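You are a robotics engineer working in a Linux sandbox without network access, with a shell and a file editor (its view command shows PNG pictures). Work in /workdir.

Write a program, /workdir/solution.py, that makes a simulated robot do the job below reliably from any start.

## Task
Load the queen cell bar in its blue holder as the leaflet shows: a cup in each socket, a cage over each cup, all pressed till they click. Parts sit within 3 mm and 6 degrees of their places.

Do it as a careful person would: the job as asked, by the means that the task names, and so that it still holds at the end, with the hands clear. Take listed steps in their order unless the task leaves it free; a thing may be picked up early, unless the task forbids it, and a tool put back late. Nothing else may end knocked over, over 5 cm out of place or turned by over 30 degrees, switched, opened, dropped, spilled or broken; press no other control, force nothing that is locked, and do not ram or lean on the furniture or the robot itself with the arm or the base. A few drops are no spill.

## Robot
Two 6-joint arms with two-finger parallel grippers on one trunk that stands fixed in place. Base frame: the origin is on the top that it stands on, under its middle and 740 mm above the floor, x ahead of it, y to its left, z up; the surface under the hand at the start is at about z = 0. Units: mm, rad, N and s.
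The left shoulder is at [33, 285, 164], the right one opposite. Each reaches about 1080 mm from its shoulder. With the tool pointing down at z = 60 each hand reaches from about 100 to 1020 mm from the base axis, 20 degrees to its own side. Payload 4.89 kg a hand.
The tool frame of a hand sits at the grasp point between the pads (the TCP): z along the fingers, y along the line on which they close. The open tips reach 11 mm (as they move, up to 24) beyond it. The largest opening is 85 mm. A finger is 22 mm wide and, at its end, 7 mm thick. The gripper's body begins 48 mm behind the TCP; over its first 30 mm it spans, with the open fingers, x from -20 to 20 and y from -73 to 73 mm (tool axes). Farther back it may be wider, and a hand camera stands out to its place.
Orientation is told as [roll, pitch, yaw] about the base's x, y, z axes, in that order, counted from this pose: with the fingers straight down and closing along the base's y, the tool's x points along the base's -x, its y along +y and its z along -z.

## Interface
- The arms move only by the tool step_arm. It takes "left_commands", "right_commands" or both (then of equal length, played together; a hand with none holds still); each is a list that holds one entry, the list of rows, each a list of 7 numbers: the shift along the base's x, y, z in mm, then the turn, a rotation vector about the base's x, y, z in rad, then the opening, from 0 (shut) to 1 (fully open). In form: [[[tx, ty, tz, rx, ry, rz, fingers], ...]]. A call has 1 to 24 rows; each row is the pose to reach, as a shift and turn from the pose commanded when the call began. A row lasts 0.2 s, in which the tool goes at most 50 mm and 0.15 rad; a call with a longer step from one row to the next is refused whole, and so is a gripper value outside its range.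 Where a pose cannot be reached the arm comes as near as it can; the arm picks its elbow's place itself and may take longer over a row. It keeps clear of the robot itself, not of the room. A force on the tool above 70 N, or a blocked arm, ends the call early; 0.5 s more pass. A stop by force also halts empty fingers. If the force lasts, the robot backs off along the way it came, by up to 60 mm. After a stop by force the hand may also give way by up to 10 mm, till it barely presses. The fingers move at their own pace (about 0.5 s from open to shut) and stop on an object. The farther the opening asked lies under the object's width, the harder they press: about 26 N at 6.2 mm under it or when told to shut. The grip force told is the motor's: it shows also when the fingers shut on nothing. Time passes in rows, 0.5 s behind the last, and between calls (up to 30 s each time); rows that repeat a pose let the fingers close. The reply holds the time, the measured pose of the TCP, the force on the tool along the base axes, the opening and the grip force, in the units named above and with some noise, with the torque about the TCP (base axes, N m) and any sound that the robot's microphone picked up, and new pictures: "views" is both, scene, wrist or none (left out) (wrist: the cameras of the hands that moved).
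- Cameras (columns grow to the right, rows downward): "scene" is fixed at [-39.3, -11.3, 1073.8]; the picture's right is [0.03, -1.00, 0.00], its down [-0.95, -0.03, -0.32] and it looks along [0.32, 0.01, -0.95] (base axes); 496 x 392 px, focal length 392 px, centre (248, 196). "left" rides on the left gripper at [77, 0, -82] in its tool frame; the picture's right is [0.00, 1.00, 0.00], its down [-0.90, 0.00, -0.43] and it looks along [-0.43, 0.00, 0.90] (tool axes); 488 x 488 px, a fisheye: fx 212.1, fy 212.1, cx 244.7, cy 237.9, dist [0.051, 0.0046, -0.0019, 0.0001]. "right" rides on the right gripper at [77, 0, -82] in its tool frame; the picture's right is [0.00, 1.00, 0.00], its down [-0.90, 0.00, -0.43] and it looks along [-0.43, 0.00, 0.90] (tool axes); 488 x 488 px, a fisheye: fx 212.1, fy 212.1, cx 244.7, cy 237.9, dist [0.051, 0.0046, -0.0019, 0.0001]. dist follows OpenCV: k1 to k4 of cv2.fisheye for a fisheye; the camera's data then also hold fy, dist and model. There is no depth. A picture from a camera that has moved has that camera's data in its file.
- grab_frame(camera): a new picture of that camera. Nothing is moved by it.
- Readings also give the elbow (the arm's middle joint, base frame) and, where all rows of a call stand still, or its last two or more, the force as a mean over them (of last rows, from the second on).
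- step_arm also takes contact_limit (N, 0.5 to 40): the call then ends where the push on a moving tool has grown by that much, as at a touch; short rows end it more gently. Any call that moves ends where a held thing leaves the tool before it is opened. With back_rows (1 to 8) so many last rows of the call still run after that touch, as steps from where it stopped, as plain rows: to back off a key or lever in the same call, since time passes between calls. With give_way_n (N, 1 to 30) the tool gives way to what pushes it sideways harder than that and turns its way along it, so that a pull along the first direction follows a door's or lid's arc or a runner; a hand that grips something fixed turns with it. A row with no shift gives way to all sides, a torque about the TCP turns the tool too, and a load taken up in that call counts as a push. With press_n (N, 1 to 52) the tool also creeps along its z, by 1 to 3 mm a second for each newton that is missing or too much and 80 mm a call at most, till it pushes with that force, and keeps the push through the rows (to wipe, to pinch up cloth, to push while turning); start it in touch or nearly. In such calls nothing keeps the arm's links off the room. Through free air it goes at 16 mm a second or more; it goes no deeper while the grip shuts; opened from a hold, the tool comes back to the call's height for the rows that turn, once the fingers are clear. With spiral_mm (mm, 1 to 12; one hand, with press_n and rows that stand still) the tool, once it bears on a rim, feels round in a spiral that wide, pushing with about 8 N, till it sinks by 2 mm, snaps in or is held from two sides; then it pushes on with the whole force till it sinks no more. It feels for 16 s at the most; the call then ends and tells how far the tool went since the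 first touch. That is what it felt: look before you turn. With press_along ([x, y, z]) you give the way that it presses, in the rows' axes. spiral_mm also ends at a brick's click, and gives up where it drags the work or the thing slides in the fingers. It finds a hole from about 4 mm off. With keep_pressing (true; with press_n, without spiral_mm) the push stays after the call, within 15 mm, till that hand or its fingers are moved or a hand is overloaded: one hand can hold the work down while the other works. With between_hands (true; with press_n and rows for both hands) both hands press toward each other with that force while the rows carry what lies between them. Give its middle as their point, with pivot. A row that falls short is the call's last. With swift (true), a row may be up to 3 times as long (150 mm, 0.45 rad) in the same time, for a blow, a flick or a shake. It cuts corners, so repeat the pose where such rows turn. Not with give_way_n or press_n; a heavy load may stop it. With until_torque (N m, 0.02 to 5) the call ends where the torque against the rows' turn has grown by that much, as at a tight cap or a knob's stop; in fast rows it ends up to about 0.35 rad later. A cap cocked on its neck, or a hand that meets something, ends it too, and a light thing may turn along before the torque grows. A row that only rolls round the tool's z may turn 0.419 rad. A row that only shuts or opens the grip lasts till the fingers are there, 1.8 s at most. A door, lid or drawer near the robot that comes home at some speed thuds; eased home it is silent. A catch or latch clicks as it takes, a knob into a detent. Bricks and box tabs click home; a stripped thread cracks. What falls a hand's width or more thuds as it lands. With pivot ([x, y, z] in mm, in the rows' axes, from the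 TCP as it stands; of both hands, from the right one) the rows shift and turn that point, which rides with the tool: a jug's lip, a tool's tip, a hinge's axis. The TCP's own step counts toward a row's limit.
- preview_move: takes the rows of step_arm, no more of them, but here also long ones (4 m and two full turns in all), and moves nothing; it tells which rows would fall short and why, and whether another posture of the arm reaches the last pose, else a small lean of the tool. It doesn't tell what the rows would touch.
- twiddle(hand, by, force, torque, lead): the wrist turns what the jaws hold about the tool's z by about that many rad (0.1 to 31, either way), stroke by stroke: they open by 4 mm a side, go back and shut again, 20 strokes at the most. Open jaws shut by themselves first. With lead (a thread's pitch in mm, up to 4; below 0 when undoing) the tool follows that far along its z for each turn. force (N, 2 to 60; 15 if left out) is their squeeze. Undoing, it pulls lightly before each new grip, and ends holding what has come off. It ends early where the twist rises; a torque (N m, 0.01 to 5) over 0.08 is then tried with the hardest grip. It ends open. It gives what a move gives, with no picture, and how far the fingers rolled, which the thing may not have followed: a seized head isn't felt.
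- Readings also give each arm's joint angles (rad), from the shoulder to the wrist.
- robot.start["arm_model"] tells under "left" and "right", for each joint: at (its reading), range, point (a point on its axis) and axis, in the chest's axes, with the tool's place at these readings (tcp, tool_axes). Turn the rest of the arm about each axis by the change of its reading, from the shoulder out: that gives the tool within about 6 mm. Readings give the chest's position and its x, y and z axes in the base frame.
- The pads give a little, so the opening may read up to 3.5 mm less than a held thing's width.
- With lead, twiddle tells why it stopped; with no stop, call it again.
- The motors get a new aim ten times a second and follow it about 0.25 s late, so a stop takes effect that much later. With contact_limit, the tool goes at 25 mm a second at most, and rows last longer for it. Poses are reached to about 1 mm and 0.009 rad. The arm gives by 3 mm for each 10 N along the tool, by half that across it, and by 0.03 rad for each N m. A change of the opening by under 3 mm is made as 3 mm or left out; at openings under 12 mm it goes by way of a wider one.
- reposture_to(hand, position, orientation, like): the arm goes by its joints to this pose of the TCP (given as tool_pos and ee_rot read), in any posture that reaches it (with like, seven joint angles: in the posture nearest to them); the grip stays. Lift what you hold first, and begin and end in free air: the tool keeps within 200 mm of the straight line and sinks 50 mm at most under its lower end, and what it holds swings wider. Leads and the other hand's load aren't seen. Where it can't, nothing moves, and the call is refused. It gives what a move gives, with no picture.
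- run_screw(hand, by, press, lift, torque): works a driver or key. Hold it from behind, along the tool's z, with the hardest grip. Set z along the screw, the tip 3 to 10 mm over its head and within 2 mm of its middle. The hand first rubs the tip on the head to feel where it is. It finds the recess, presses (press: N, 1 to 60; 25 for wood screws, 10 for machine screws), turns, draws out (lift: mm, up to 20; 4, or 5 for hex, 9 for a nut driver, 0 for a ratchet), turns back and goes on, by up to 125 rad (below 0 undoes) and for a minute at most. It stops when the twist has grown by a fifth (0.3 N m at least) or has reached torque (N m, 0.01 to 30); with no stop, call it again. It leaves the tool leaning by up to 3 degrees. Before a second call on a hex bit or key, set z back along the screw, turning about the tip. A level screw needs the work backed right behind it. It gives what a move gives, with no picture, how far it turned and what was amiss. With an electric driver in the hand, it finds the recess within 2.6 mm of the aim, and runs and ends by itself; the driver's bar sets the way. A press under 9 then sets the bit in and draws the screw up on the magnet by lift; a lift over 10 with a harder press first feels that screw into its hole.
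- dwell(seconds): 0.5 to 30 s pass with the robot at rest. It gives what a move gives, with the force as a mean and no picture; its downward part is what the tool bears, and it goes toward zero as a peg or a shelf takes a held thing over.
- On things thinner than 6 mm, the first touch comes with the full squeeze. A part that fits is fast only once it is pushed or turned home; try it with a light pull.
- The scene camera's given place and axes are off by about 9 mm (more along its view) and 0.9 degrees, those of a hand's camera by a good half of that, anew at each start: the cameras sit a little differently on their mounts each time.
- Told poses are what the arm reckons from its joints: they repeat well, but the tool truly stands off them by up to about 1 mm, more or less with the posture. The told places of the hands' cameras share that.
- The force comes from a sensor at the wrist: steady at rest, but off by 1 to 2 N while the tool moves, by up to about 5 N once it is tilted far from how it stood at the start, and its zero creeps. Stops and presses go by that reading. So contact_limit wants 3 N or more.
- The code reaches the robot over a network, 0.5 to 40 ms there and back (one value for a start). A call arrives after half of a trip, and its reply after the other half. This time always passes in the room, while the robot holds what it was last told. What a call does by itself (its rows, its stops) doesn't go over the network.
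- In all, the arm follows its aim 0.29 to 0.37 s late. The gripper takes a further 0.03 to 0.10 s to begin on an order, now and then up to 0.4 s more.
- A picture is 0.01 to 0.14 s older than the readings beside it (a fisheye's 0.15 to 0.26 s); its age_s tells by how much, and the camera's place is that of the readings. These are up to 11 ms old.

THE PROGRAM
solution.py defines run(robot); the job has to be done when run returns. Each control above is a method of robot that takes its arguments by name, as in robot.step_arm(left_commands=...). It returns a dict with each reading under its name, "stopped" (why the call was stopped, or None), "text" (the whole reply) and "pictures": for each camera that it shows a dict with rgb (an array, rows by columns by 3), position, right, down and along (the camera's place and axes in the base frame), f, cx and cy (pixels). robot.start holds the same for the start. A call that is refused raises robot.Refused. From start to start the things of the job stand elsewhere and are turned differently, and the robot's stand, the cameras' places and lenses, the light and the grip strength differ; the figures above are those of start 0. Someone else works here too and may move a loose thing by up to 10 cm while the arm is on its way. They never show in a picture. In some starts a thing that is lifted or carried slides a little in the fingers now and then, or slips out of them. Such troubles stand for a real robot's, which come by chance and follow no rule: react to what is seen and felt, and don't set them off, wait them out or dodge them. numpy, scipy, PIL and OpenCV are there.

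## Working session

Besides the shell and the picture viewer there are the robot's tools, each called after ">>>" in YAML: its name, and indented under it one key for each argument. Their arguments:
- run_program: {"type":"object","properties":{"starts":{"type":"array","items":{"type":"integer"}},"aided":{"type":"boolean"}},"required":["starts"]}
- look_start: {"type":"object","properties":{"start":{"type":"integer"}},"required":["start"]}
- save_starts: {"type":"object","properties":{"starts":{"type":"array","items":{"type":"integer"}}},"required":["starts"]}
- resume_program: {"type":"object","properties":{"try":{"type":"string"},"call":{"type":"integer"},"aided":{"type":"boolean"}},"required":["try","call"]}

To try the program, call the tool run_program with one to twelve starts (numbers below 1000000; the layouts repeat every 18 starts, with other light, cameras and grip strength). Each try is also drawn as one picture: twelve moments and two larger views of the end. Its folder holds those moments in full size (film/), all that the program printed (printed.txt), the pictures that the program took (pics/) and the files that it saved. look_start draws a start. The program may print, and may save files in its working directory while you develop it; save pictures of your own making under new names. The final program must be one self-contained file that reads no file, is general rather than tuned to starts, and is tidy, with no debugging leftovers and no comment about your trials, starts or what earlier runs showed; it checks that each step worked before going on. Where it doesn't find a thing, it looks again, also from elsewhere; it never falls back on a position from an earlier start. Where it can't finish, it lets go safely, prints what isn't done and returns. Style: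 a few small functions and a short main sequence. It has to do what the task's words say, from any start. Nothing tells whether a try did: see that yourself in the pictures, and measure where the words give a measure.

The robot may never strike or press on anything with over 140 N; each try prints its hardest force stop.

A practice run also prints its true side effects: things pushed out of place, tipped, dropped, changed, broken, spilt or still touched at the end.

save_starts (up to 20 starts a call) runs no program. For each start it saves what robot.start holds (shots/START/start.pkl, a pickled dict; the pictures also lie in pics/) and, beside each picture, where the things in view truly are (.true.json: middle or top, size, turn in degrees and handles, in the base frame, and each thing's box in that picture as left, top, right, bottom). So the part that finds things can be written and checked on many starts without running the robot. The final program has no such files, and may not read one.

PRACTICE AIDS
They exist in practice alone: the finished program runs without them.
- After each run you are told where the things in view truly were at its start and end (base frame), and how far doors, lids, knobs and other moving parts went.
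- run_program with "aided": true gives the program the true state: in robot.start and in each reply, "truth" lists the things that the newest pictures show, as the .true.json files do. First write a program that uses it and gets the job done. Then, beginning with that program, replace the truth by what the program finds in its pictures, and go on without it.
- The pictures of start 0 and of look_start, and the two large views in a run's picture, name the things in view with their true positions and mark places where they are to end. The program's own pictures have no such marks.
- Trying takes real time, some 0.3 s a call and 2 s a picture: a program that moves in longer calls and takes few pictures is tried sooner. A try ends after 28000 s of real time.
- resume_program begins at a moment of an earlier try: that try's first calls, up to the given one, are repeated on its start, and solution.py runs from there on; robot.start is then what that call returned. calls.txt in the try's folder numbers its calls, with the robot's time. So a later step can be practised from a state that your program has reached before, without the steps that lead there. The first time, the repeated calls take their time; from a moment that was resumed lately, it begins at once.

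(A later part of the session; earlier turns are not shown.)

```bash
cd /workdir && cat src/a_base.py src/b_see.py
```

```text
"""Load the queen cell bar: bar into its holder, a cup into each socket, a cage over each cup."""
import contextlib
import functools
import itertools
from dataclasses import dataclass, replace

import cv2
import numpy as np
from scipy import ndimage
from scipy.spatial.transform import Rotation

EX, EY, UP = np.eye(3)
TOOL_DOWN = np.diag([-1.0, 1.0, -1.0])
WRIST = 242.0
CAMERA_PLACE = np.array([77.0, 0.0, -82.0])
CAMERA_AXES = np.array([[0, 1, 0], [-0.9023, 0, -0.4311], [-0.4311, 0, 0.9023]]).T

# Shapes in mm. Boxes are (low corner, high corner) in their thing's frame, long side along y.
PLATE = ((-45, -150, 0), (45, 150, 12))
SUPPORTS = [((-18, y - 7.6, 12), (18, y + 7.6, 22)) for y in (-40.3, 40.3)]
POCKETS = [((-28, y - 15, 12), (28, y + 15, 35)) for y in (-115, 115)]
NEXT_STATION = ((140, 660, 0), (400, 1200, 280))
WALL = 385.0
BAR = ((-18, -120, 0), (18, 120, 12))
SOCKETS = [np.array([0.0, y, 0.0]) for y in (-90, -45, 0, 45, 90)]
RACK_SPOTS = [(-28, -50, 0), (-28, 0, 0), (-28, 50, 0), (28, -25, 0), (28, 25, 0)]
BAR_SEAT, BAR_LEAD_IN, FLANGE_TOP, SOCKET_TOP = 22.0, 13.0, 15.0, 23.0


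@dataclass(frozen=True)
class Kind:
    """A turned part, with its profile as (height, radius) from the end that goes down.

    `seat` is that end's height on the bar, and `lead_in` how far above the seat it meets what guides it.
    """
    name: str
    profile: tuple
    colour_change: float
    seat: float
    lead_in: float
    radius: float
    length: float


CUP = Kind("cup", ((0, 0), (0, 4.6), (1.5, 6), (7, 6), (7, 8.5), (23, 8.5), (25, 6.5), (25, 5.5),
                   (33, 5.5), (33, 0)), 25, 16, 7, 8.5, 33)
CAGE = Kind("cage", ((0, 0), (0, 13.6), (64, 13.6), (64, 14), (72, 14), (72, 0)), 64, 15, 34, 13.75, 72)


@dataclass(frozen=True, eq=False)
class Pose:
    pos: np.ndarray
    rot: np.ndarray

    def __call__(self, points):
        return np.asarray(points, float) @ self.rot.T + self.pos

    def __mul__(self, other):
        return Pose(self(other.pos), self.rot @ other.rot)

    def inverse(self):
        return Pose(-self.pos @ self.rot, self.rot.T)

    def shifted(self, shift):
        return Pose(self.pos + shift, self.rot)

    @property
    def axis(self):
        return self.rot[:, 2]


@dataclass(eq=False)
class Part:
    kind: Kind
    pose: Pose

    @property
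    def middle(self):
        return self.pose(UP * self.kind.length / 2)

    @property
    def spine(self):
        return self.pose(np.outer(np.linspace(0, self.kind.length, 5), UP))

    @property
    def rest_height(self):
        return self.kind.radius

    @property
    def level(self):
        return abs(self.spine[:, 2] - self.kind.radius).max() < 1.2


@dataclass(eq=False)
class Bar:
    pose: Pose
    rest_height = 12.0

    @property
    def middle(self):
        return self.pose(UP * 12)

    @property
    def spine(self):
        return self.pose([(0, y, 12) for y in range(-110, 111, 20)])


@dataclass(eq=False)
class Block:
    """An obstacle: a rectangle with rounded corners, solid up to the height `top`."""
    pose: Pose
    half_x: float
    half_y: float
    top: float
    corner: float = 0.0


def unit(vector):
    return vector / (np.linalg.norm(vector, axis=-1, keepdims=True) + 1e-12)


def turn(vector):
    return Rotation.from_rotvec(vector).as_matrix()


def heading(angle):
    return np.array([np.cos(angle), np.sin(angle), 0.0])


def axes_of(z, x):
    """Right-handed axes with this z, and x as near to the given one as it can be."""
    x = unit(x - z * (x @ z))
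    return np.column_stack([x, np.cross(z, x), z])


def flat_pose(x, y, yaw, z=0.0):
    return Pose(np.array([x, y, z], float), turn(UP * yaw))


def lying(kind, middle, axis):
    return Part(kind, Pose(middle - axis * kind.length / 2, axes_of(axis, UP)))


def gap(a, b):
    """Distance seen from above."""
    return np.linalg.norm((np.asarray(a) - b)[..., :2], axis=-1)


def over(pose, box, points):
    """Which points lie above a box that is centred on this pose."""
    return (abs(pose.inverse()(points))[..., :2] < box[1][:2]).all(-1)


def ramp(values, low, high):
    return np.clip((values - low) / (high - low), 0, 1)


# ---------------------------------------------------------------- pictures and outline fitting

class View:
    """One picture of a hand camera. `mount` is that hand's array of camera mounting errors."""

    def __init__(self, picture, tool, opening, mount):
        self.lens, self.tool, self.mount = picture, tool, mount
        rgb = picture["rgb"].astype(np.float32)
        row, column = np.indices(rgb.shape[:2])
        side = abs(column - picture["cx"])
        between_fingers = (side < opening * 0.9 - 8) & (row < 375)
        self.clear = (np.hypot(side, row - picture["cy"]) < 232) & ((row < 268) | between_fingers)
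        top, low = rgb.max(2), rgb.min(2)
        grey = self.clear & (top - low < 0.25 * top) & (top > 40) & (top < 245)
        cast = np.median(rgb[grey] / top[grey][:, None], 0) if grey.any() else np.ones(3)
        balanced = rgb * (cast.mean() / cast).astype(np.float32)
        glare = ramp(low, 215, 250)[..., None]
        self.rgb = np.minimum(balanced * (1 - glare) + rgb * glare, 255)

    def camera(self, mount=None):
        mount = self.mount if mount is None else mount
        return self.tool * Pose(CAMERA_PLACE + mount[:3], CAMERA_AXES @ turn(mount[3:]))

    def project(self, points, mount=None):
        x, y, z = np.moveaxis(self.camera(mount).inverse()(points), -1, 0)
        radius = np.hypot(x, y) + 1e-9
        angle, lens = np.arctan2(radius, z), self.lens
        scale = angle * np.polyval([*lens["dist"][::-1], 1], angle ** 2) / radius
        return np.stack([lens["f"] * scale * x + lens["cx"], lens["fy"] * scale * y + lens["cy"]], -1)

    def shows(self, pixels):
        return sample(self.clear.astype(np.float32), pixels) > 0.9


def sample(image, pixels):
    grid = pixels.reshape(len(pixels), -1, 2).astype(np.float32)
    values = cv2.remap(image, grid[..., 0], grid[..., 1], cv2.INTER_CUBIC)
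    return values.reshape(pixels.shape[:-1] + image.shape[2:])


def box_outline(box, eye, top_only=False):
    """Points and tangents on the edges of a box that bound it as seen from the eye."""
    corners, points, tangents = np.array(box, float), [], []
    faces_eye = np.array([eye < corners[0], eye > corners[1]])
    for along, (a, b) in enumerate(((1, 2), (0, 2), (0, 1))):
        for i, j in itertools.product((0, 1), (0, 1)):
            if faces_eye[i, a] != faces_eye[j, b] and (not top_only or (b, j) == (2, 1)):
                for place in np.arange(corners[0, along] + 2.5, corners[1, along] - 2, 5):
                    points.append(np.zeros(3))
                    points[-1][[along, a, b]] = place, corners[i, a], corners[j, b]
                    tangents.append(np.eye(3)[along])
    return np.reshape(points, (-1, 3)), np.reshape(tangents, (-1, 3))


def turned_outline(profile, eye, colour_change=None):
    """Points and tangents on the visible outline of a body turned about z."""
    profile = np.array(profile, float)
    angles = np.linspace(0, 2 * np.pi, 36, endpoint=False)
    outward = np.array([heading(a) for a in angles])
    facing = [(h1 - h0) * (outward @ eye - r0) > (r1 - r0) * (eye[2] - h0)
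              for (h0, r0), (h1, r1) in zip(profile, profile[1:])]
    points, tangents = [], []
    for i, (height, radius) in enumerate(profile[1:-1]):
        seen = facing[i] | facing[i + 1] if height == colour_change else facing[i] ^ facing[i + 1]
        points += list(outward[seen] * radius + UP * height)
        tangents += list(np.cross(UP, outward[seen]))
        length = profile[i + 2, 0] - height
        if length > 3 and radius < np.hypot(*eye[:2]):
            for side in (-1, 1):
                rim = radius * heading(np.arctan2(eye[1], eye[0]) + side * np.arccos(radius / np.hypot(*eye[:2])))
                points += [rim + UP * (height + h) for h in np.arange(1, length - 0.5, 2)]
                tangents += [UP] * (len(points) - len(tangents))
    points, tangents = np.array(points), np.array(tangents)
    rays = points[:, None] + unit(eye - points)[:, None] * np.arange(1.0, 20, 1.5)[:, None]
    solid = np.interp(rays[..., 2], profile[:, 0] + np.arange(len(profile)) * 1e-6, profile[:, 1])
    visible = (np.hypot(rays[..., 0], rays[..., 1]) > solid - 0.2).all(1)
    return points[visible], tangents[visible]


def joined(outlines):
    return tuple(np.vstack(column) for column in zip(*outlines))


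def holder_outline(eye):
    return joined([box_outline(PLATE, eye, top_only=True)] + [box_outline(box, eye) for box in SUPPORTS])


def bar_outline(eye):
    flange = ((12, 0), (12, 13.5), (FLANGE_TOP, 13.5), (FLANGE_TOP, 11), (SOCKET_TOP - 1, 11), (SOCKET_TOP - 1, 0))
    outlines = [box_outline(BAR, eye, top_only=True)]
    for socket in SOCKETS:
        points, tangents = turned_outline(flange, eye - socket)
        on_wood = points[:, 2] <= FLANGE_TOP
        outlines.append((points[on_wood] + socket, tangents[on_wood]))
    return joined(outlines)


def find_edges(view, image, pose, outline, reach):
    """For each outline point in view, the strongest edge within `reach` pixels across it."""
    points, tangents = outline(pose.inverse()(view.camera().pos))
    pixels = view.project(pose(points))
    normals = unit(view.project(pose(points + 0.1 * tangents)) - pixels)[:, ::-1] * [-1, 1]
    steps = np.arange(-reach - 1.5, reach + 1.6, 0.25)
    lines = sample(image, pixels[:, None] + steps[:, None] * normals[:, None]).reshape(len(points), len(steps), -1)
    slope = 4 * np.linalg.norm(ndimage.gaussian_filter1d(lines, 2, axis=1, order=1), axis=2)
    peak = (slope[:, 1:-1] >= slope[:, :-2]) & (slope[:, 1:-1] > slope[:, 2:]) & (abs(steps[1:-1]) <= reach)
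    merit = slope[:, 1:-1] * peak * np.exp(-(steps[1:-1] / reach) ** 2)
    best, index = merit.argmax(1) + 1, np.arange(len(points))
    before, at, after = (slope[index, best + k] for k in (-1, 0, 1))
    offset = steps[best] + 0.125 * (before - after) / np.minimum(before - 2 * at + after, -1e-6)
    shown = view.shows(pixels)
    found = shown & (merit.max(1) > 0) & (at > 9)
    return points[found], (pixels + offset[:, None] * normals)[found], normals[found], shown.sum()


def fit(pose, outline, views, images, freedom, reaches=(6, 3, 2), mount=None):
    """Lay a model's outline on the pictures' edges; returns its pose and the share of the outline that matches.

    `freedom` is the expected error: shift along the base's axes (mm), turn about the thing's own (rad).
    With `mount`, the camera's mounting errors are fitted too and written into that array.
    """
    spread = np.array([*freedom, *([5, 5, 5, 0.01, 0.01, 0.01] if mount is not None else [])])
    guess = np.zeros(len(spread))

    def moved(x):
        return Pose(pose.pos + x[:3] * spread[:3], pose.rot @ turn(x[3:6] * spread[3:6]))

    def misses(x):
        trial = None if mount is None else x[6:] * spread[6:]
        return np.concatenate([((view.project(moved(x)(points), trial) - pixels) * normals).sum(1)
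                               for view, (points, pixels, normals, _) in zip(views, edges)])

    for reach in reaches:
        edges = [find_edges(view, image, moved(guess), outline, reach) for view, image in zip(views, images)]
        for _ in range(3):
            miss = misses(guess)
            slopes = np.column_stack([(misses(guess + step) - miss) * 100 for step in np.eye(len(guess)) / 100])
            weighted = slopes.T / (1 + (miss * 3 / reach) ** 2) / 2
            guess = guess - np.linalg.solve(weighted @ slopes + np.eye(len(guess)), weighted @ miss + guess)
        if mount is not None:
            mount[:] = guess[6:] * spread[6:]
    return moved(guess), (abs(misses(guess)) < 1).sum() / max(sum(edge[3] for edge in edges), 20)


def fit_thing(thing, views, shift, reaches, spin=None):
    """Fit a part or the bar, which may be off by `shift` along the base's axes and by `spin` about its own."""
    images = [view.rgb for view in views]
    if isinstance(thing, Bar):
        pose, match = fit(thing.pose, bar_outline, views, images, (*shift, *(spin or (0.01, 0.01, 0.03))), reaches)
        return Bar(pose), match
    kind, middle = thing.kind, Pose(UP * thing.kind.length / 2, np.eye(3))
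    if kind is CAGE:
        sizes = [int(750 / np.linalg.norm(view.camera().pos - thing.middle)) | 1 for view in views]
        images = [cv2.morphologyEx(image, cv2.MORPH_CLOSE, np.ones((n, n))) for image, n in zip(images, sizes)]

    def outline(eye):
        points, tangents = turned_outline(kind.profile, eye + middle.pos, kind.colour_change)
        return points - middle.pos, tangents

    pose, match = fit(thing.pose * middle, outline, views, images, (*shift, *(spin or (0.1, 0.08, 0.01))), reaches)
    return Part(kind, pose * middle.inverse()), match


# ---------------------------------------------------------------- finding things on the table

class Plan:
    """A view redrawn from above on a square grid, as maps (0 to 1) of the colours that matter."""

    def __init__(self, view, centre, half, cell, height=14.0):
        xs, ys = (centre[i] + np.arange(-half[i], half[i], cell) for i in (0, 1))
        self.cell, self.points = cell, np.stack(np.broadcast_arrays(xs[:, None], ys[None], height), -1)
        pixels, eye = view.project(self.points), view.camera().pos
        self.slant = gap(self.points, eye) / (eye[2] - height)
        self.shown = view.shows(pixels) & (self.slant < 1.2)
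        rgb = np.clip(sample(view.rgb, pixels), 1, 255)
        hue, saturation, value = np.moveaxis(cv2.cvtColor(rgb, cv2.COLOR_RGB2HSV), -1, 0)
        pale = self.shown & (saturation < 0.25)
        table = np.percentile(value[pale], 40) if pale.any() else 128
        level = cv2.medianBlur(np.where(pale, value, table).astype(np.uint8), int(95 / cell) | 1).astype(np.float32)
        coloured = self.shown * ramp(saturation, 0.3, 0.45) * ramp(value, 35, 60)
        unstained = self.shown * ramp(saturation, 0.38, 0.28) * ~((hue > 150) & (hue < 270) & (saturation > 0.15))
        self.value = value
        self.blue = self.shown * ((hue > 175) & (hue < 245)) * ramp(saturation, 0.15, 0.3)
        self.yellow = coloured * ramp(hue, 35, 41) * (hue < 75)
        self.brown = self.shown * ramp(saturation, 0.2, 0.4) * ((hue < 36) | (hue > 340)) * ramp(value, 25, 45)
        self.wood = self.shown * ramp(saturation, 0.22, 0.34) * (hue > 10) * (hue < np.where(value > 235, 60, 38))
        self.wood *= value > 0.5 * table
        self.cream = unstained * ramp(value, level + 5, level + 10 + 0.5 * np.minimum(level, 245 - level).clip(0))
        self.paper = unstained * ramp(value, table * 1.05, min(table * 1.5, (table + 255) / 2 + 5))


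def patch(cell, angle, size, inside, outside=None):
    """Filter for the mean over the `inside` boxes less that over the rest of the `outside` box.

    Boxes are (from, to, half width) along the heading `angle`.
    """
    steps = np.arange(-(size // cell), size // cell + 1) * cell
    along = steps[:, None] * np.cos(angle) + steps[None] * np.sin(angle)
    across = abs(steps[None] * np.cos(angle) - steps[:, None] * np.sin(angle))

    def cover(start, end, half):
        return ramp(np.minimum(np.minimum(along - start, end - along), half - across), -cell / 2, cell / 2)

    inner = np.max([cover(*box) for box in inside], 0)
    weights = inner / inner.sum()
    if outside:
        outer = (cover(*outside) - np.max([cover(a - 2, b + 2, half + 2) for a, b, half in inside], 0)).clip(0)
        weights -= outer / outer.sum()
    return weights.astype(np.float32)


def respond(image, kernel):
    return cv2.filter2D(image.astype(np.float32), -1, kernel, borderType=cv2.BORDER_CONSTANT)


def likeness(kind, plan, angle):
    """How much each place looks like the middle of a part that lies with its top towards this heading."""
    if kind is CUP:
        body = respond(plan.cream, patch(plan.cell, angle, 28, [(-9, 8, 7.5), (-15, -9, 5)], (-22, 16, 15)))
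        return body * (0.4 + 0.6 * respond(plan.brown, patch(plan.cell, angle, 28, [(10, 16, 4)])))
    mesh = ndimage.grey_closing(plan.yellow, int(5 / plan.cell) | 1)
    tube = respond(mesh, patch(plan.cell, angle, 50, [(-34, 27, 11)], (-44, 38, 17)))
    return tube * (0.7 + 0.3 * respond(plan.cream, patch(plan.cell, angle, 50, [(29, 36, 10)])))


def overlaps(part, other):
    """Whether the middle of a part lies where another part is, as seen from above."""
    local = abs((part.middle - other.middle) * [1, 1, 0] @ other.pose.rot)
    return local[1] < other.kind.radius + 3 and local[2] < other.kind.length / 2 + 5


def lying_parts(view, widest=0.85):
    """The cups and cages that lie below a view."""
    eye = view.camera().pos
    half = (eye[2] - 14) * widest + 45
    plan, parts = Plan(view, eye, (half, half), 1.5), []
    angles = np.radians(np.arange(0, 360, 10))
    for kind in (CAGE, CUP):
        scores = np.array([likeness(kind, plan, angle) for angle in angles])
        best = scores.max(0) * (plan.slant < widest)
        while best.max() > 0.4:
            cell = np.unravel_index(best.argmax(), best.shape)
            rough = lying(kind, plan.points[cell], heading(angles[scores[:, cell[0], cell[1]].argmax()]))
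            part, match = fit_thing(rough, [view], (3, 3, 3), (4, 2), (0.1, 0.05, 0.01))
            sure = match > 0.4 if kind is CAGE else match > 0.7 and match * best[cell] > 0.48
            if sure and shows_whole(view, part) and not any(overlaps(part, other) for other in parts):
                parts.append(part)
            local = abs((plan.points - rough.middle) @ rough.pose.rot)
            best[(local[..., 1] < kind.radius * 1.6) & (local[..., 2] < kind.length * 0.7)] = 0
    return parts


def slant(view, point):
    eye = view.camera().pos
    return gap(point, eye) / (eye[2] - point[2])


def shows_whole(view, thing):
    return view.shows(view.project(thing.spine[[0, -1]] if isinstance(thing, Part) else thing.spine[4:-4])).all()


def best_views(thing, views):
    return sorted((view for view in views if shows_whole(view, thing)), key=lambda view: slant(view, thing.middle))[:3]


def lowered(thing, view, height):
    """The thing moved along the line of sight until its middle is at this height."""
    sight = thing.middle - view.camera().pos
    return replace(thing, pose=thing.pose.shifted(sight * (height - thing.middle[2]) / sight[2]))


def located(thing, views, rises=(0, 6, 12)):
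    """The thing fitted in the views that see it best, and how well it matches.

    It may lie higher than the table, and the ends and steps of a part may have been mistaken for each other.
    """
    def best_fit(guesses, known):
        fits = [fit_thing(guess, views, (3, 3, 1.5), (5, 3, 2)) for guess in guesses]
        return max([known] + fits, key=lambda found: found[1] - found[0].middle[2] / 400)

    views = best_views(thing, views)
    if not views:
        return thing, 0.0
    thing, match = best_fit([lowered(thing, views[0], thing.rest_height + rise) for rise in rises], (thing, 0.0))
    if isinstance(thing, Bar):
        return thing, match
    axis = thing.pose.axis
    return best_fit([lying(thing.kind, thing.middle + axis * slide, axis * way)
                     for slide, way in ((-7, 1), (7, 1), (0, -1), (-8, -1))], (thing, match))


def levelled(part, views):
    """The part fitted as lying flat on the table."""
    views = best_views(part, views) or views[:1]
    flat = lying(part.kind, lowered(part, views[0], part.kind.radius).middle, unit(part.pose.axis * [1, 1, 0]))
    return fit_thing(flat, views, (2, 2, 0.01), (3, 2), (0.05, 1e-4, 1e-4))[0]


class Mosaic:
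    """The colour maps of several views, each place taken from the view that looks most steeply down on it."""

    def __init__(self, views, height=12.0):
        plans = [Plan(view, (330, 50), (330, 650), 2.0, height) for view in views]
        slants = np.array([np.where(plan.shown, plan.slant, 9) for plan in plans])
        self.cell, self.points, choice = 2.0, plans[0].points, slants.argmin(0)[None]
        for name in ("blue", "wood", "cream", "paper", "value", "shown"):
            setattr(self, name, np.take_along_axis(np.array([getattr(plan, name) for plan in plans]), choice, 0)[0])

    def rectangles(self, mask, closing, opening):
        """The connected patches of a mask as (pose, width, length), largest first."""
        mask = mask.astype(np.uint8)
        for operation, size in ((cv2.MORPH_CLOSE, closing), (cv2.MORPH_OPEN, opening)):
            disc = cv2.getStructuringElement(cv2.MORPH_ELLIPSE, (int(size / self.cell) | 1,) * 2)
            mask = cv2.morphologyEx(mask, operation, disc)
        labels, count = ndimage.label(mask)
        found = []
        for label in range(1, count + 1):
            (x, y), (a, b), angle = cv2.minAreaRect(self.points[labels == label][:, :2].astype(np.float32))
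            yaw = (angle + (90 if a > b else 0) + 90) % 180 - 90
            found.append((flat_pose(x, y, np.radians(yaw)), min(a, b) + self.cell, max(a, b) + self.cell))
        return sorted(found, key=lambda item: -item[1] * item[2])

    def best_match(self, score, angles):
        scores = np.array([score(angle) for angle in angles])
        index, row, column = np.unravel_index(scores.argmax(), scores.shape)
        return flat_pose(*self.points[row, column, :2], angles[index]), scores.max()


def find_holder(mosaic):
    for pose, width, length in mosaic.rectangles(mosaic.blue > 0.5, 40, 30):
        if abs(width - 90) < 25 and abs(length - 300) < 35:
            return pose
    return None


def find_bar(mosaic):
    """The bar is a cream strip with five dark sockets in a row."""
    def score(angle):
        wood = [(y - 7, y + 7, 15) for y in (-112, -67.5, -22.5, 22.5, 67.5, 112)]
        sockets = patch(mosaic.cell, angle + np.pi / 2, 136, [(s[1] - 10, s[1] + 10, 10) for s in SOCKETS])
        around = patch(mosaic.cell, angle + np.pi / 2, 136, [(-120, 120, 18)], (-134, 134, 28))
        return respond(mosaic.cream, patch(mosaic.cell, angle + np.pi / 2, 136, wood) - sockets + around) / 1.6

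    pose, match = mosaic.best_match(score, np.radians(np.arange(-90, 90, 3)))
    return pose if match > 0.5 else None


def find_leaflet(mosaic):
    """The middle of the leaflet's lower edge; the sheet rises along this pose's x."""
    def score(angle):
        return respond(mosaic.paper, patch(mosaic.cell, angle, 216, [(0, 12, 210)], (-14, 12, 214)))

    pose, match = mosaic.best_match(score, np.radians(np.arange(-45, 46, 1.5)))
    return pose if match > 0.5 else None


def find_woodwork(mosaic, holder, parts):
    """The racks and other wooden things that stand about, as blocks."""
    blocks, wood = [], mosaic.wood * ~over(holder, PLATE, mosaic.points)
    while True:
        pose, match = mosaic.best_match(
            lambda angle: respond(wood, patch(mosaic.cell, angle, 104, [(-55, 55, 75)], (-65, 65, 85))),
            np.radians(np.arange(-90, 90, 2)))
        if match < 0.6:
            break
        blocks += rack_blocks(mosaic, pose)
        wood = wood * (abs(pose.inverse()(mosaic.points))[..., :2] > [65, 85]).any(-1)
    for part in parts:
        wood = wood * (gap(mosaic.points, part.middle) > part.kind.length / 2)
    others = [found for found in mosaic.rectangles(wood > 0.5, 30, 36) if found[2] > 90]
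    return blocks + [Block(pose, width / 2 + 5, length / 2 + 25, 45) for pose, width, length in others]


def rack_blocks(mosaic, pose):
    """A rack is a thick board with five dark holes, or a thin one with five pegs, in rows of three and two."""
    def around(spots, radius):
        return [mosaic.value[gap(mosaic.points, spot) < radius] for spot in spots]

    layouts = [pose(np.array(RACK_SPOTS) * [flip, 1, 1]) for flip in (1, -1)]
    spots = max(layouts, key=lambda spots: np.median([np.std(values) for values in around(spots, 15)]))
    darkness = np.median([near.min() / np.median(far) for near, far in zip(around(spots, 5), around(spots, 15))])
    if darkness < 0.7:
        return [Block(pose, 55, 75, 20)]
    return [Block(pose, 55, 75, 10)] + [Block(flat_pose(*spot[:2], 0), 11, 11, 22, 11) for spot in spots]
```

```bash
cd /workdir && cat src/e_job.py
```

```text
class Bench:
    """What the robot knows of the table."""

    def __init__(self, robot):
        self.arms = [Arm(robot, "right"), Arm(robot, "left")]
        self.fixed = [post(flat_pose(10, 0, 0), 50, 110)]
        self.fixed += [post(flat_pose(*arm.base[:2], 0), 80, 110) for arm in self.arms]
        self.holder = self.bar = self.delivery = None
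        self.leaflet, self.woodwork, self.loose, self.seated, self.tried, self.lookouts = [], [], [], [], [], []
        self.surveys, self.surveyed, self.bar_seated = 0, False, False

    def obstacles(self, without=None):
        things = [thing for thing in (self.bar, *self.loose, *self.seated) if thing not in (None, without)]
        blocks = [block for thing in things for block in blocks_of(thing)]
        return Obstacles(self.fixed + self.leaflet + self.woodwork + blocks)

    def park(self, but=None):
        for arm in self.arms:
            if arm is not but and np.linalg.norm(arm.pose.pos - arm.rest.pos) > 20:
                arm.move(*route(arm, self.obstacles(), arm.pose, arm.rest))

    def travel(self, arm, goal):
        self.park(but=arm)
        load = arm.task.load if arm.task else ()
        arm.move(*route(arm, self.obstacles(), arm.pose, goal, load), pace=25.0 if load else 45.0)

    def views_from(self, arm, poses):
        arm.opening, views = 85.0, []
        for pose in poses:
            while self.obstacles().clearance(arm.shape(pose, (85,))) < 15:
                pose = pose.shifted(UP * 15)
            self.travel(arm, pose)
            views.append(arm.look())
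        return views

    def masks(self, view, part):
        """Whether what looks like a part is rather the bar, what stands on it, or the leaflet."""
        blocks = self.leaflet + [block for thing in (self.bar, *self.seated) for block in blocks_of(thing)]
        sight = np.linspace(view.camera().pos, part.middle, 60)
        return Obstacles(blocks).clearance(np.column_stack([sight, np.zeros(60)])) < 0

    def update_parts(self, views):
        """Replace what is known of the loose parts below these views by what the views show."""
        below = [part for part in self.loose if any(slant(view, part.middle) < 0.8 for view in best_views(part, views))]
        seen = [part for view in views for part in lying_parts(view) if not self.masks(view, part)]
        parts = []
        for part, match in sorted((located(part, views) for part in below + seen), key=lambda found: -found[1]):
            if match > 0.4 and not any(overlaps(part, other) for other in parts):
                log("   part", part.kind.name, part.middle, part.pose.axis, round(match, 2))
                parts.append(part)
        rest = [part for part in self.loose if part not in below and not any(overlaps(part, new) for new in parts)]
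        self.loose = rest + parts
        self.loose[len(rest):] = [levelled(part, views) if self.on_table(part) else part for part in parts]

    def on_table(self, part):
        """Whether a part lies on the table alone, leaning on nothing."""
        beneath = np.column_stack([part.spine[:, :2], np.zeros((5, 2))])
        return self.obstacles(part).clearance(beneath) > 4 or part.spine[:, 2].max() < part.kind.radius + 4


# ---------------------------------------------------------------- looking

def lookout(target, offset, yaw, tilt=0.0):
    """The tool pose that has the target at this offset from the camera, which looks down with a tilt."""
    rot = turn(UP * yaw) @ turn(EY * (0.4445 - tilt)) @ TOOL_DOWN
    return Pose(target - rot @ (CAMERA_PLACE + CAMERA_AXES @ offset), rot)


def overview(bench):
    """Views of the whole table; when they have to be repeated, the cameras are turned another way."""
    views, yaw = [], (0, 0.9, -2, -0.9, 2)[bench.surveys % 5]
    bench.surveys += 1
    for arm in bench.arms:
        spots = [(x, 25 + y * arm.sign, 218.0) for x, y in ((475, 355), (310, 355), (267, 115), (475, 115))]
        views += bench.views_from(arm, [Pose(np.array(spot), turn(UP * yaw) @ TOOL_DOWN) for spot in spots])
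    return views


def calibrate(bench, arm, holder):
    """Find how the hand's camera sits on its mount, and the holder's exact place, from four views of the holder."""
    spots = ((0, 0, 190), (-60, -np.pi / 2, 190), (0, 0, 270), (60, np.pi / 2, 190))
    views = bench.views_from(arm, [lookout(holder([0, y * arm.sign, 15]), UP * depth, yaw * arm.sign, 0.25)
                                   for y, yaw, depth in spots])
    blueness = [view.rgb[..., 2] - view.rgb[..., 0] for view in views]
    freedom = (10, 10, 0.5, 1e-3, 1e-3, 0.05)
    pose, match = fit(holder, holder_outline, views, blueness, freedom, (14, 8, 4, 2, 2), arm.mount)
    log("calibrated", arm.side, pose.pos, arm.mount, match)
    if match < 0.5:
        raise Lost("the holder's outline was not found")
    return pose


def survey(bench):
    views = overview(bench)
    if not bench.holder:
        rough = find_holder(Mosaic(views))
        if not rough:
            raise Lost("the holder was not found")
        left, right = (calibrate(bench, arm, rough) for arm in bench.arms[::-1])
        bench.holder = Pose((left.pos + right.pos) / 2 * [1, 1, 0], left.rot)
        bench.fixed += [box_block(bench.holder, box) for box in (PLATE, *SUPPORTS, *POCKETS, NEXT_STATION)]
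        for arm in bench.arms:
            arm.wall = bench.holder.pos[0] + WALL
    mosaic = Mosaic(views)
    leaflet, bar = find_leaflet(mosaic), bench.bar.pose if bench.bar_seated else find_bar(mosaic)
    if not bar:
        raise Lost("the bar was not found")
    bench.bar, bench.leaflet = Bar(bar), [leaflet_block(leaflet)] if leaflet else bench.leaflet
    bench.woodwork = find_woodwork(mosaic, bench.holder, [])
    bench.update_parts(views)
    bench.woodwork, bench.surveyed = find_woodwork(mosaic, bench.holder, bench.loose), True
    log("surveyed", len(bench.loose), "bar", bar.pos, "leaflet", leaflet and leaflet.pos, [(b.pose.pos[:2], b.top) for b in bench.woodwork if b.top != 22])


def close_views(bench, arm, thing, near):
    """Two close views of a thing, with the tool turned like the pose `near` unless that was tried before."""
    def awkwardness(pair):
        tool = pair[0]
        repeats = sum(distance(tool, old) < 150 for old in bench.lookouts)
        return angle_between(tool, near) + tool.pos[2] / 80 + gap(tool.pos, thing.middle) / 60 + repeats

    obstacles, nearest = bench.obstacles(), 200 if isinstance(thing, Bar) else 160
    pairs = [[lookout(thing.middle, np.array([side, ahead, nearest + more]), yaw) for side in (-40, 40)]
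             for more in (0, 40, 80) for ahead in (-25, -70) for yaw in np.radians(range(0, 360, 20))]
    pairs.sort(key=awkwardness)
    bench.park(but=arm)
    arm.opening = 85.0
    clear = (pair for pair in pairs if all(room(arm, obstacles, pose, (85,), 25) > 20 for pose in pair))
    for first, second in itertools.islice(clear, 20):
        if arm.can_follow(route(arm, obstacles, arm.pose, first) + route(arm, obstacles, first, second)):
            bench.lookouts.append(first)
            return bench.views_from(arm, [first, second])
    raise Setback("there is no place to look from")


def inspect(bench, arm, thing, near):
    """Look closely at a thing and at the parts round it; returns the thing as it lies now."""
    views = close_views(bench, arm, thing, near)
    if isinstance(thing, Bar):
        bench.bar, match = located(thing, views, (0, 12, 22, 30))
        log("bar", bench.bar.pose.pos, bench.bar.pose.rot[:, 1], match)
        if match < 0.6:
            raise Lost("the bar is not where it was")
    bench.update_parts(views)
    if isinstance(thing, Bar):
        return bench.bar
    for part in sorted(bench.loose, key=lambda part: gap(part.middle, thing.middle)):
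        if part.kind is thing.kind and gap(part.middle, thing.middle) < 25:
            return part
    raise Lost(f"a {thing.kind.name} is not where it was")


# ---------------------------------------------------------------- handling

def best_move(bench, candidates):
    """The best of these moves that its arm can really follow."""
    obstacles = bench.obstacles()
    for move in sorted(candidates, key=lambda move: -move.merit)[:20]:
        arm, pick, place = move.arm, move.thing.pose * move.grasp.tool, move.goal * move.grasp.tool
        bench.park(but=arm)
        arm.opening = move.grasp.opening
        if arm.can_follow(route(arm, obstacles, arm.pose, pick) + route(arm, obstacles, pick, place, move.load)):
            log("move", arm.side, round(move.merit, 1), move.thing.middle, "tool", pick.axis, pick.rot[:, 0], "to", move.goal.pos, place.axis, move.grasp.opening)
            return move
        bench.tried.append(pick)
    return None


def take(bench, things, grasps, goals, least):
    """Pick up the best placed of these things so that it can be brought to one of its goals.

    Returns the move that has begun, or None if none of the things can be got at.
    """
    def choose(arms, things, least):
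        options = [(thing, grasps(thing), goals(thing)) for thing in things]
        candidates = [move for arm in arms for option in options for move in moves(bench, arm, *option, least)]
        return best_move(bench, candidates)

    move = choose(bench.arms, things, least)
    if move:
        thing = inspect(bench, move.arm, move.thing, move.thing.pose * move.grasp.tool)
        move = choose([move.arm], [thing], least - 1)
        if not move:
            raise Setback("on a closer look there is no room for the fingers")
        pick_up(bench, move)
    return move


def pick_up(bench, move):
    arm, grasp = move.arm, move.grasp
    tool, tip = move.thing.pose * grasp.tool, UP * finger_depth(grasp.width)
    bench.tried.append(tool)
    arm.opening = grasp.opening
    bench.travel(arm, tool.shifted(UP * 35))
    arm.settle(tool.shifted(UP * 35), tip, 1.0)
    if arm.lower(arm.pose(tip)[2] - tool(tip)[2] - 2, 5, 3) and arm.pose(tip)[2] > tool(tip)[2] + 4:
        raise Lost("the fingers met something on the way down")
    arm.settle(tool, tip, 0.5)
    log("  at grasp", arm.pose(tip) - tool(tip))
    arm.grip(grasp.width - 8)
    log("  gripped", arm.width)
    if not -4 < arm.width - grasp.width < 3:
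        arm.grip(grasp.opening)
        raise Setback("the fingers did not close on the thing")
    arm.task = move
    if move.thing in bench.loose:
        bench.loose.remove(move.thing)


def let_go(arm):
    grasp, arm.task = arm.task.grasp, None
    arm.grip(grasp.width + 8)
    arm.move(arm.pose.shifted(UP * 75), pace=15.0)


def lay_down(bench, arm, goal):
    """Lay the held thing on the table."""
    move = arm.task
    bench.travel(arm, goal.shifted(UP * 20) * move.grasp.tool)
    arm.lower(24, 4, 1.5)
    let_go(arm)
    if isinstance(move.thing, Part):
        bench.loose.append(Part(move.thing.kind, goal))


def insert(bench, move, lead_in):
    """Carry the held thing to its place and put it in."""
    start = move.goal.shifted(UP * (lead_in + 6)) * move.grasp.tool
    bench.travel(move.arm, start)
    move.arm.settle(start, move.foot)
    work_in(move, 0.6 * lead_in)


def work_in(move, leeway):
    """Lower the held thing into its place, feeling round where it lands on a rim, and let go.

    It may be left higher than its seat by the leeway, and is never lifted again once it has clicked.
    """
    def height():
        return arm.pose(move.foot)[2] - move.goal.pos[2]

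    arm = move.arm
    arm.clicked = False
    for last in (False, False, True):
        arm.lower(max(height(), 0) + 2, 7, 1.5)
        log("  down", arm.pose(move.foot) - move.goal.pos)
        if arm.clicked or height() < (leeway if last else 3):
            return let_go(arm)
        if not last:
            arm.feel_round()
    raise Setback("it would not go in")


def press_home(bench, arm, part):
    """Press a part that stands in its place till it clicks.

    Returns how far it then stands proud: 0 once it is home, and below 0 if it is not there.
    """
    def feel_top():
        arm.lower(arm.pose(tip)[2] - top[2] + 4, 4)
        log("  top", arm.pose(tip) - top, arm.clicked)
        return arm.pose(tip)[2] - top[2]

    top, tip = part.spine[-1], UP * finger_depth(0)
    above = Pose(top + tip + UP * 14, TOOL_DOWN)
    above = Pose(above.pos, above.rot @ turn(UP * (np.clip(arm.twist(arm.pose), -2, 2) - arm.twist(above))))
    arm.opening = 0.0
    bench.travel(arm, above.shifted(UP * 30))
    if not arm.lower(30, 5, 3):
        arm.settle(above, tip, 1.0)
    proud = feel_top()
    for force in (24, 24, 34):
        if not -2 < proud < 11:
            break
        arm.push(force if proud < 3 else 10)
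        proud = feel_top()
        if -2 < proud < 1.5 and (arm.clicked or force > 30):
            proud, arm.clicked = 0, False
            break
    arm.move(above.shifted(UP * 40))
    return proud


def free_places(bench, part):
    """Poses on free table nearby in which a part lies well for being set in its socket."""
    obstacles, kind = bench.obstacles(), part.kind
    spots = [np.array([x, y, 0.0]) for x in range(190, 461, 15) for y in range(-380, 381, 15)]
    spots = [spot for spot in spots if all(gap(spot, arm.base) > 230 for arm in bench.arms)]
    spots.sort(key=lambda spot: gap(spot, part.middle) / 15 - min(obstacles.clearance(np.array([[*spot, 0]])), 75))
    places, grasp = [], setting_grasps(kind)[0]
    while spots and len(places) < 14:
        for yaw in np.radians(range(0, 360, 30)):
            pose = lying(kind, spots[0] + UP * (kind.radius + 1), heading(yaw)).pose
            if any(room(arm, obstacles, pose * grasp.tool, (grasp.opening + 20,), 9) > 5.5 for arm in bench.arms):
                places.append(pose)
        spots = [spot for spot in spots if gap(spot, spots[0]) > 70]
    return places


def make_way(bench, wanted, movable=True):
    """Move one of the wanted things, or else a part that lies close to them, to a free place."""
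    close = [part for part in bench.loose if part not in wanted
             and any(gap(part.middle, thing.spine).min() < 70 for thing in wanted)]
    own = wanted if movable else []
    for parts, least in ((own, 2), (close, 2), (own, -1), (close, -1), (own, -5)):
        move = take(bench, parts, lambda part: shifting_grasps(part.kind), lambda part: free_places(bench, part), least)
        if move:
            return lay_down(bench, move.arm, move.goal)
    raise Lost("nothing can be got at")


# ---------------------------------------------------------------- the job

def seat_bar(bench):
    on_holder = [part for part in bench.loose if over(bench.holder, PLATE, part.spine).any()]
    if on_holder:
        return make_way(bench, on_holder)
    seats = [bench.holder * flat_pose(0, 0, yaw, BAR_SEAT) for yaw in (0, np.pi)]
    move = take(bench, [bench.bar], lambda bar: bar_grasps(), lambda bar: seats, 2)
    if not move:
        return make_way(bench, [bench.bar], movable=False)
    insert(bench, move, BAR_LEAD_IN)
    bench.bar = Bar(move.goal)
    bar = inspect(bench, move.arm, bench.bar, move.arm.pose)
    if np.linalg.norm(bar.spine - Bar(move.goal).spine, axis=1).max() > 3:
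        raise Setback("the bar does not sit in the holder")
    bench.bar, bench.bar_seated = Bar(seats[0]), True
    return True


def salvage(bench, move, seated):
    """Feel whether the part of a failed move is in its socket all the same, and work it home if it stands proud."""
    proud = press_home(bench, move.arm, seated)
    if proud > 0 and not move.arm.clicked:
        pick_up(bench, replace(move, thing=Part(seated.kind, move.goal.shifted(UP * proud))))
        move.arm.task = move
        work_in(move, 4.5)
        proud = press_home(bench, move.arm, seated)
    if proud > 0:
        raise Setback(f"the {seated.kind.name} stands proud")
    bench.delivery = None
    return proud == 0


def set_part(bench, kind, socket):
    seats = [bench.bar.pose * flat_pose(*socket[:2], yaw, kind.seat) for yaw in np.radians(range(0, 360, 20))]
    parts, seated = [part for part in bench.loose if part.kind is kind], Part(kind, seats[0])
    if not (bench.delivery and salvage(bench, bench.delivery, seated)):
        if not parts:
            raise Lost(f"no {kind.name} is in sight")
        move = take(bench, parts, lambda part: setting_grasps(kind) if part.level else [], lambda part: seats, 2)
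        if not move:
            return make_way(bench, parts)
        bench.delivery = move
        insert(bench, move, kind.lead_in)
        if press_home(bench, move.arm, seated) != 0:
            raise Lost(f"the {kind.name} did not click home")
    bench.delivery = None
    bench.seated.append(seated)
    return True


def withdraw(bench):
    """Put back whatever is held, and lift the hands clear."""
    for arm in bench.arms:
        try:
            if arm.task:
                lay_down(bench, arm, arm.task.thing.pose)
        except Setback:
            bench.surveyed = False
            if arm.task:
                arm.lower(arm.pose.pos[2], 4, 4)
                let_go(arm)
        if arm.pose.pos[2] < 80:
            arm.move(at_height(arm.pose, 130), pace=20.0)


def achieve(bench, step, *arguments):
    """Repeat a step till it tells that it is done, recovering from setbacks."""
    patience, bench.surveys, bench.lookouts = 30, 0, []
    while patience > 0:
        patience -= 1
        try:
            withdraw(bench)
            if not bench.surveyed:
                survey(bench)
            if step(bench, *arguments):
                return True
        except Setback as setback:
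            print("Trying again:", setback)
            log("SETBACK", setback)
            if isinstance(setback, Lost):
                bench.surveyed, patience = False, patience - 3
    return False


def run(robot):
    bench = Bench(robot)
    steps = [("the bar", seat_bar)]
    steps += [(f"{kind.name} {number}", set_part, kind, socket)
              for kind, sockets in ((CUP, SOCKETS), (CAGE, SOCKETS[::-1])) for number, socket in enumerate(sockets, 1)]
    while steps and achieve(bench, *steps[0][1:]):
        log("DONE", steps[0][0])
        steps.pop(0)
    with contextlib.suppress(Setback):
        withdraw(bench)
        bench.park()
    print("Not done: " + ", ".join(step[0] for step in steps) if steps else "The cell bar is loaded.")
```

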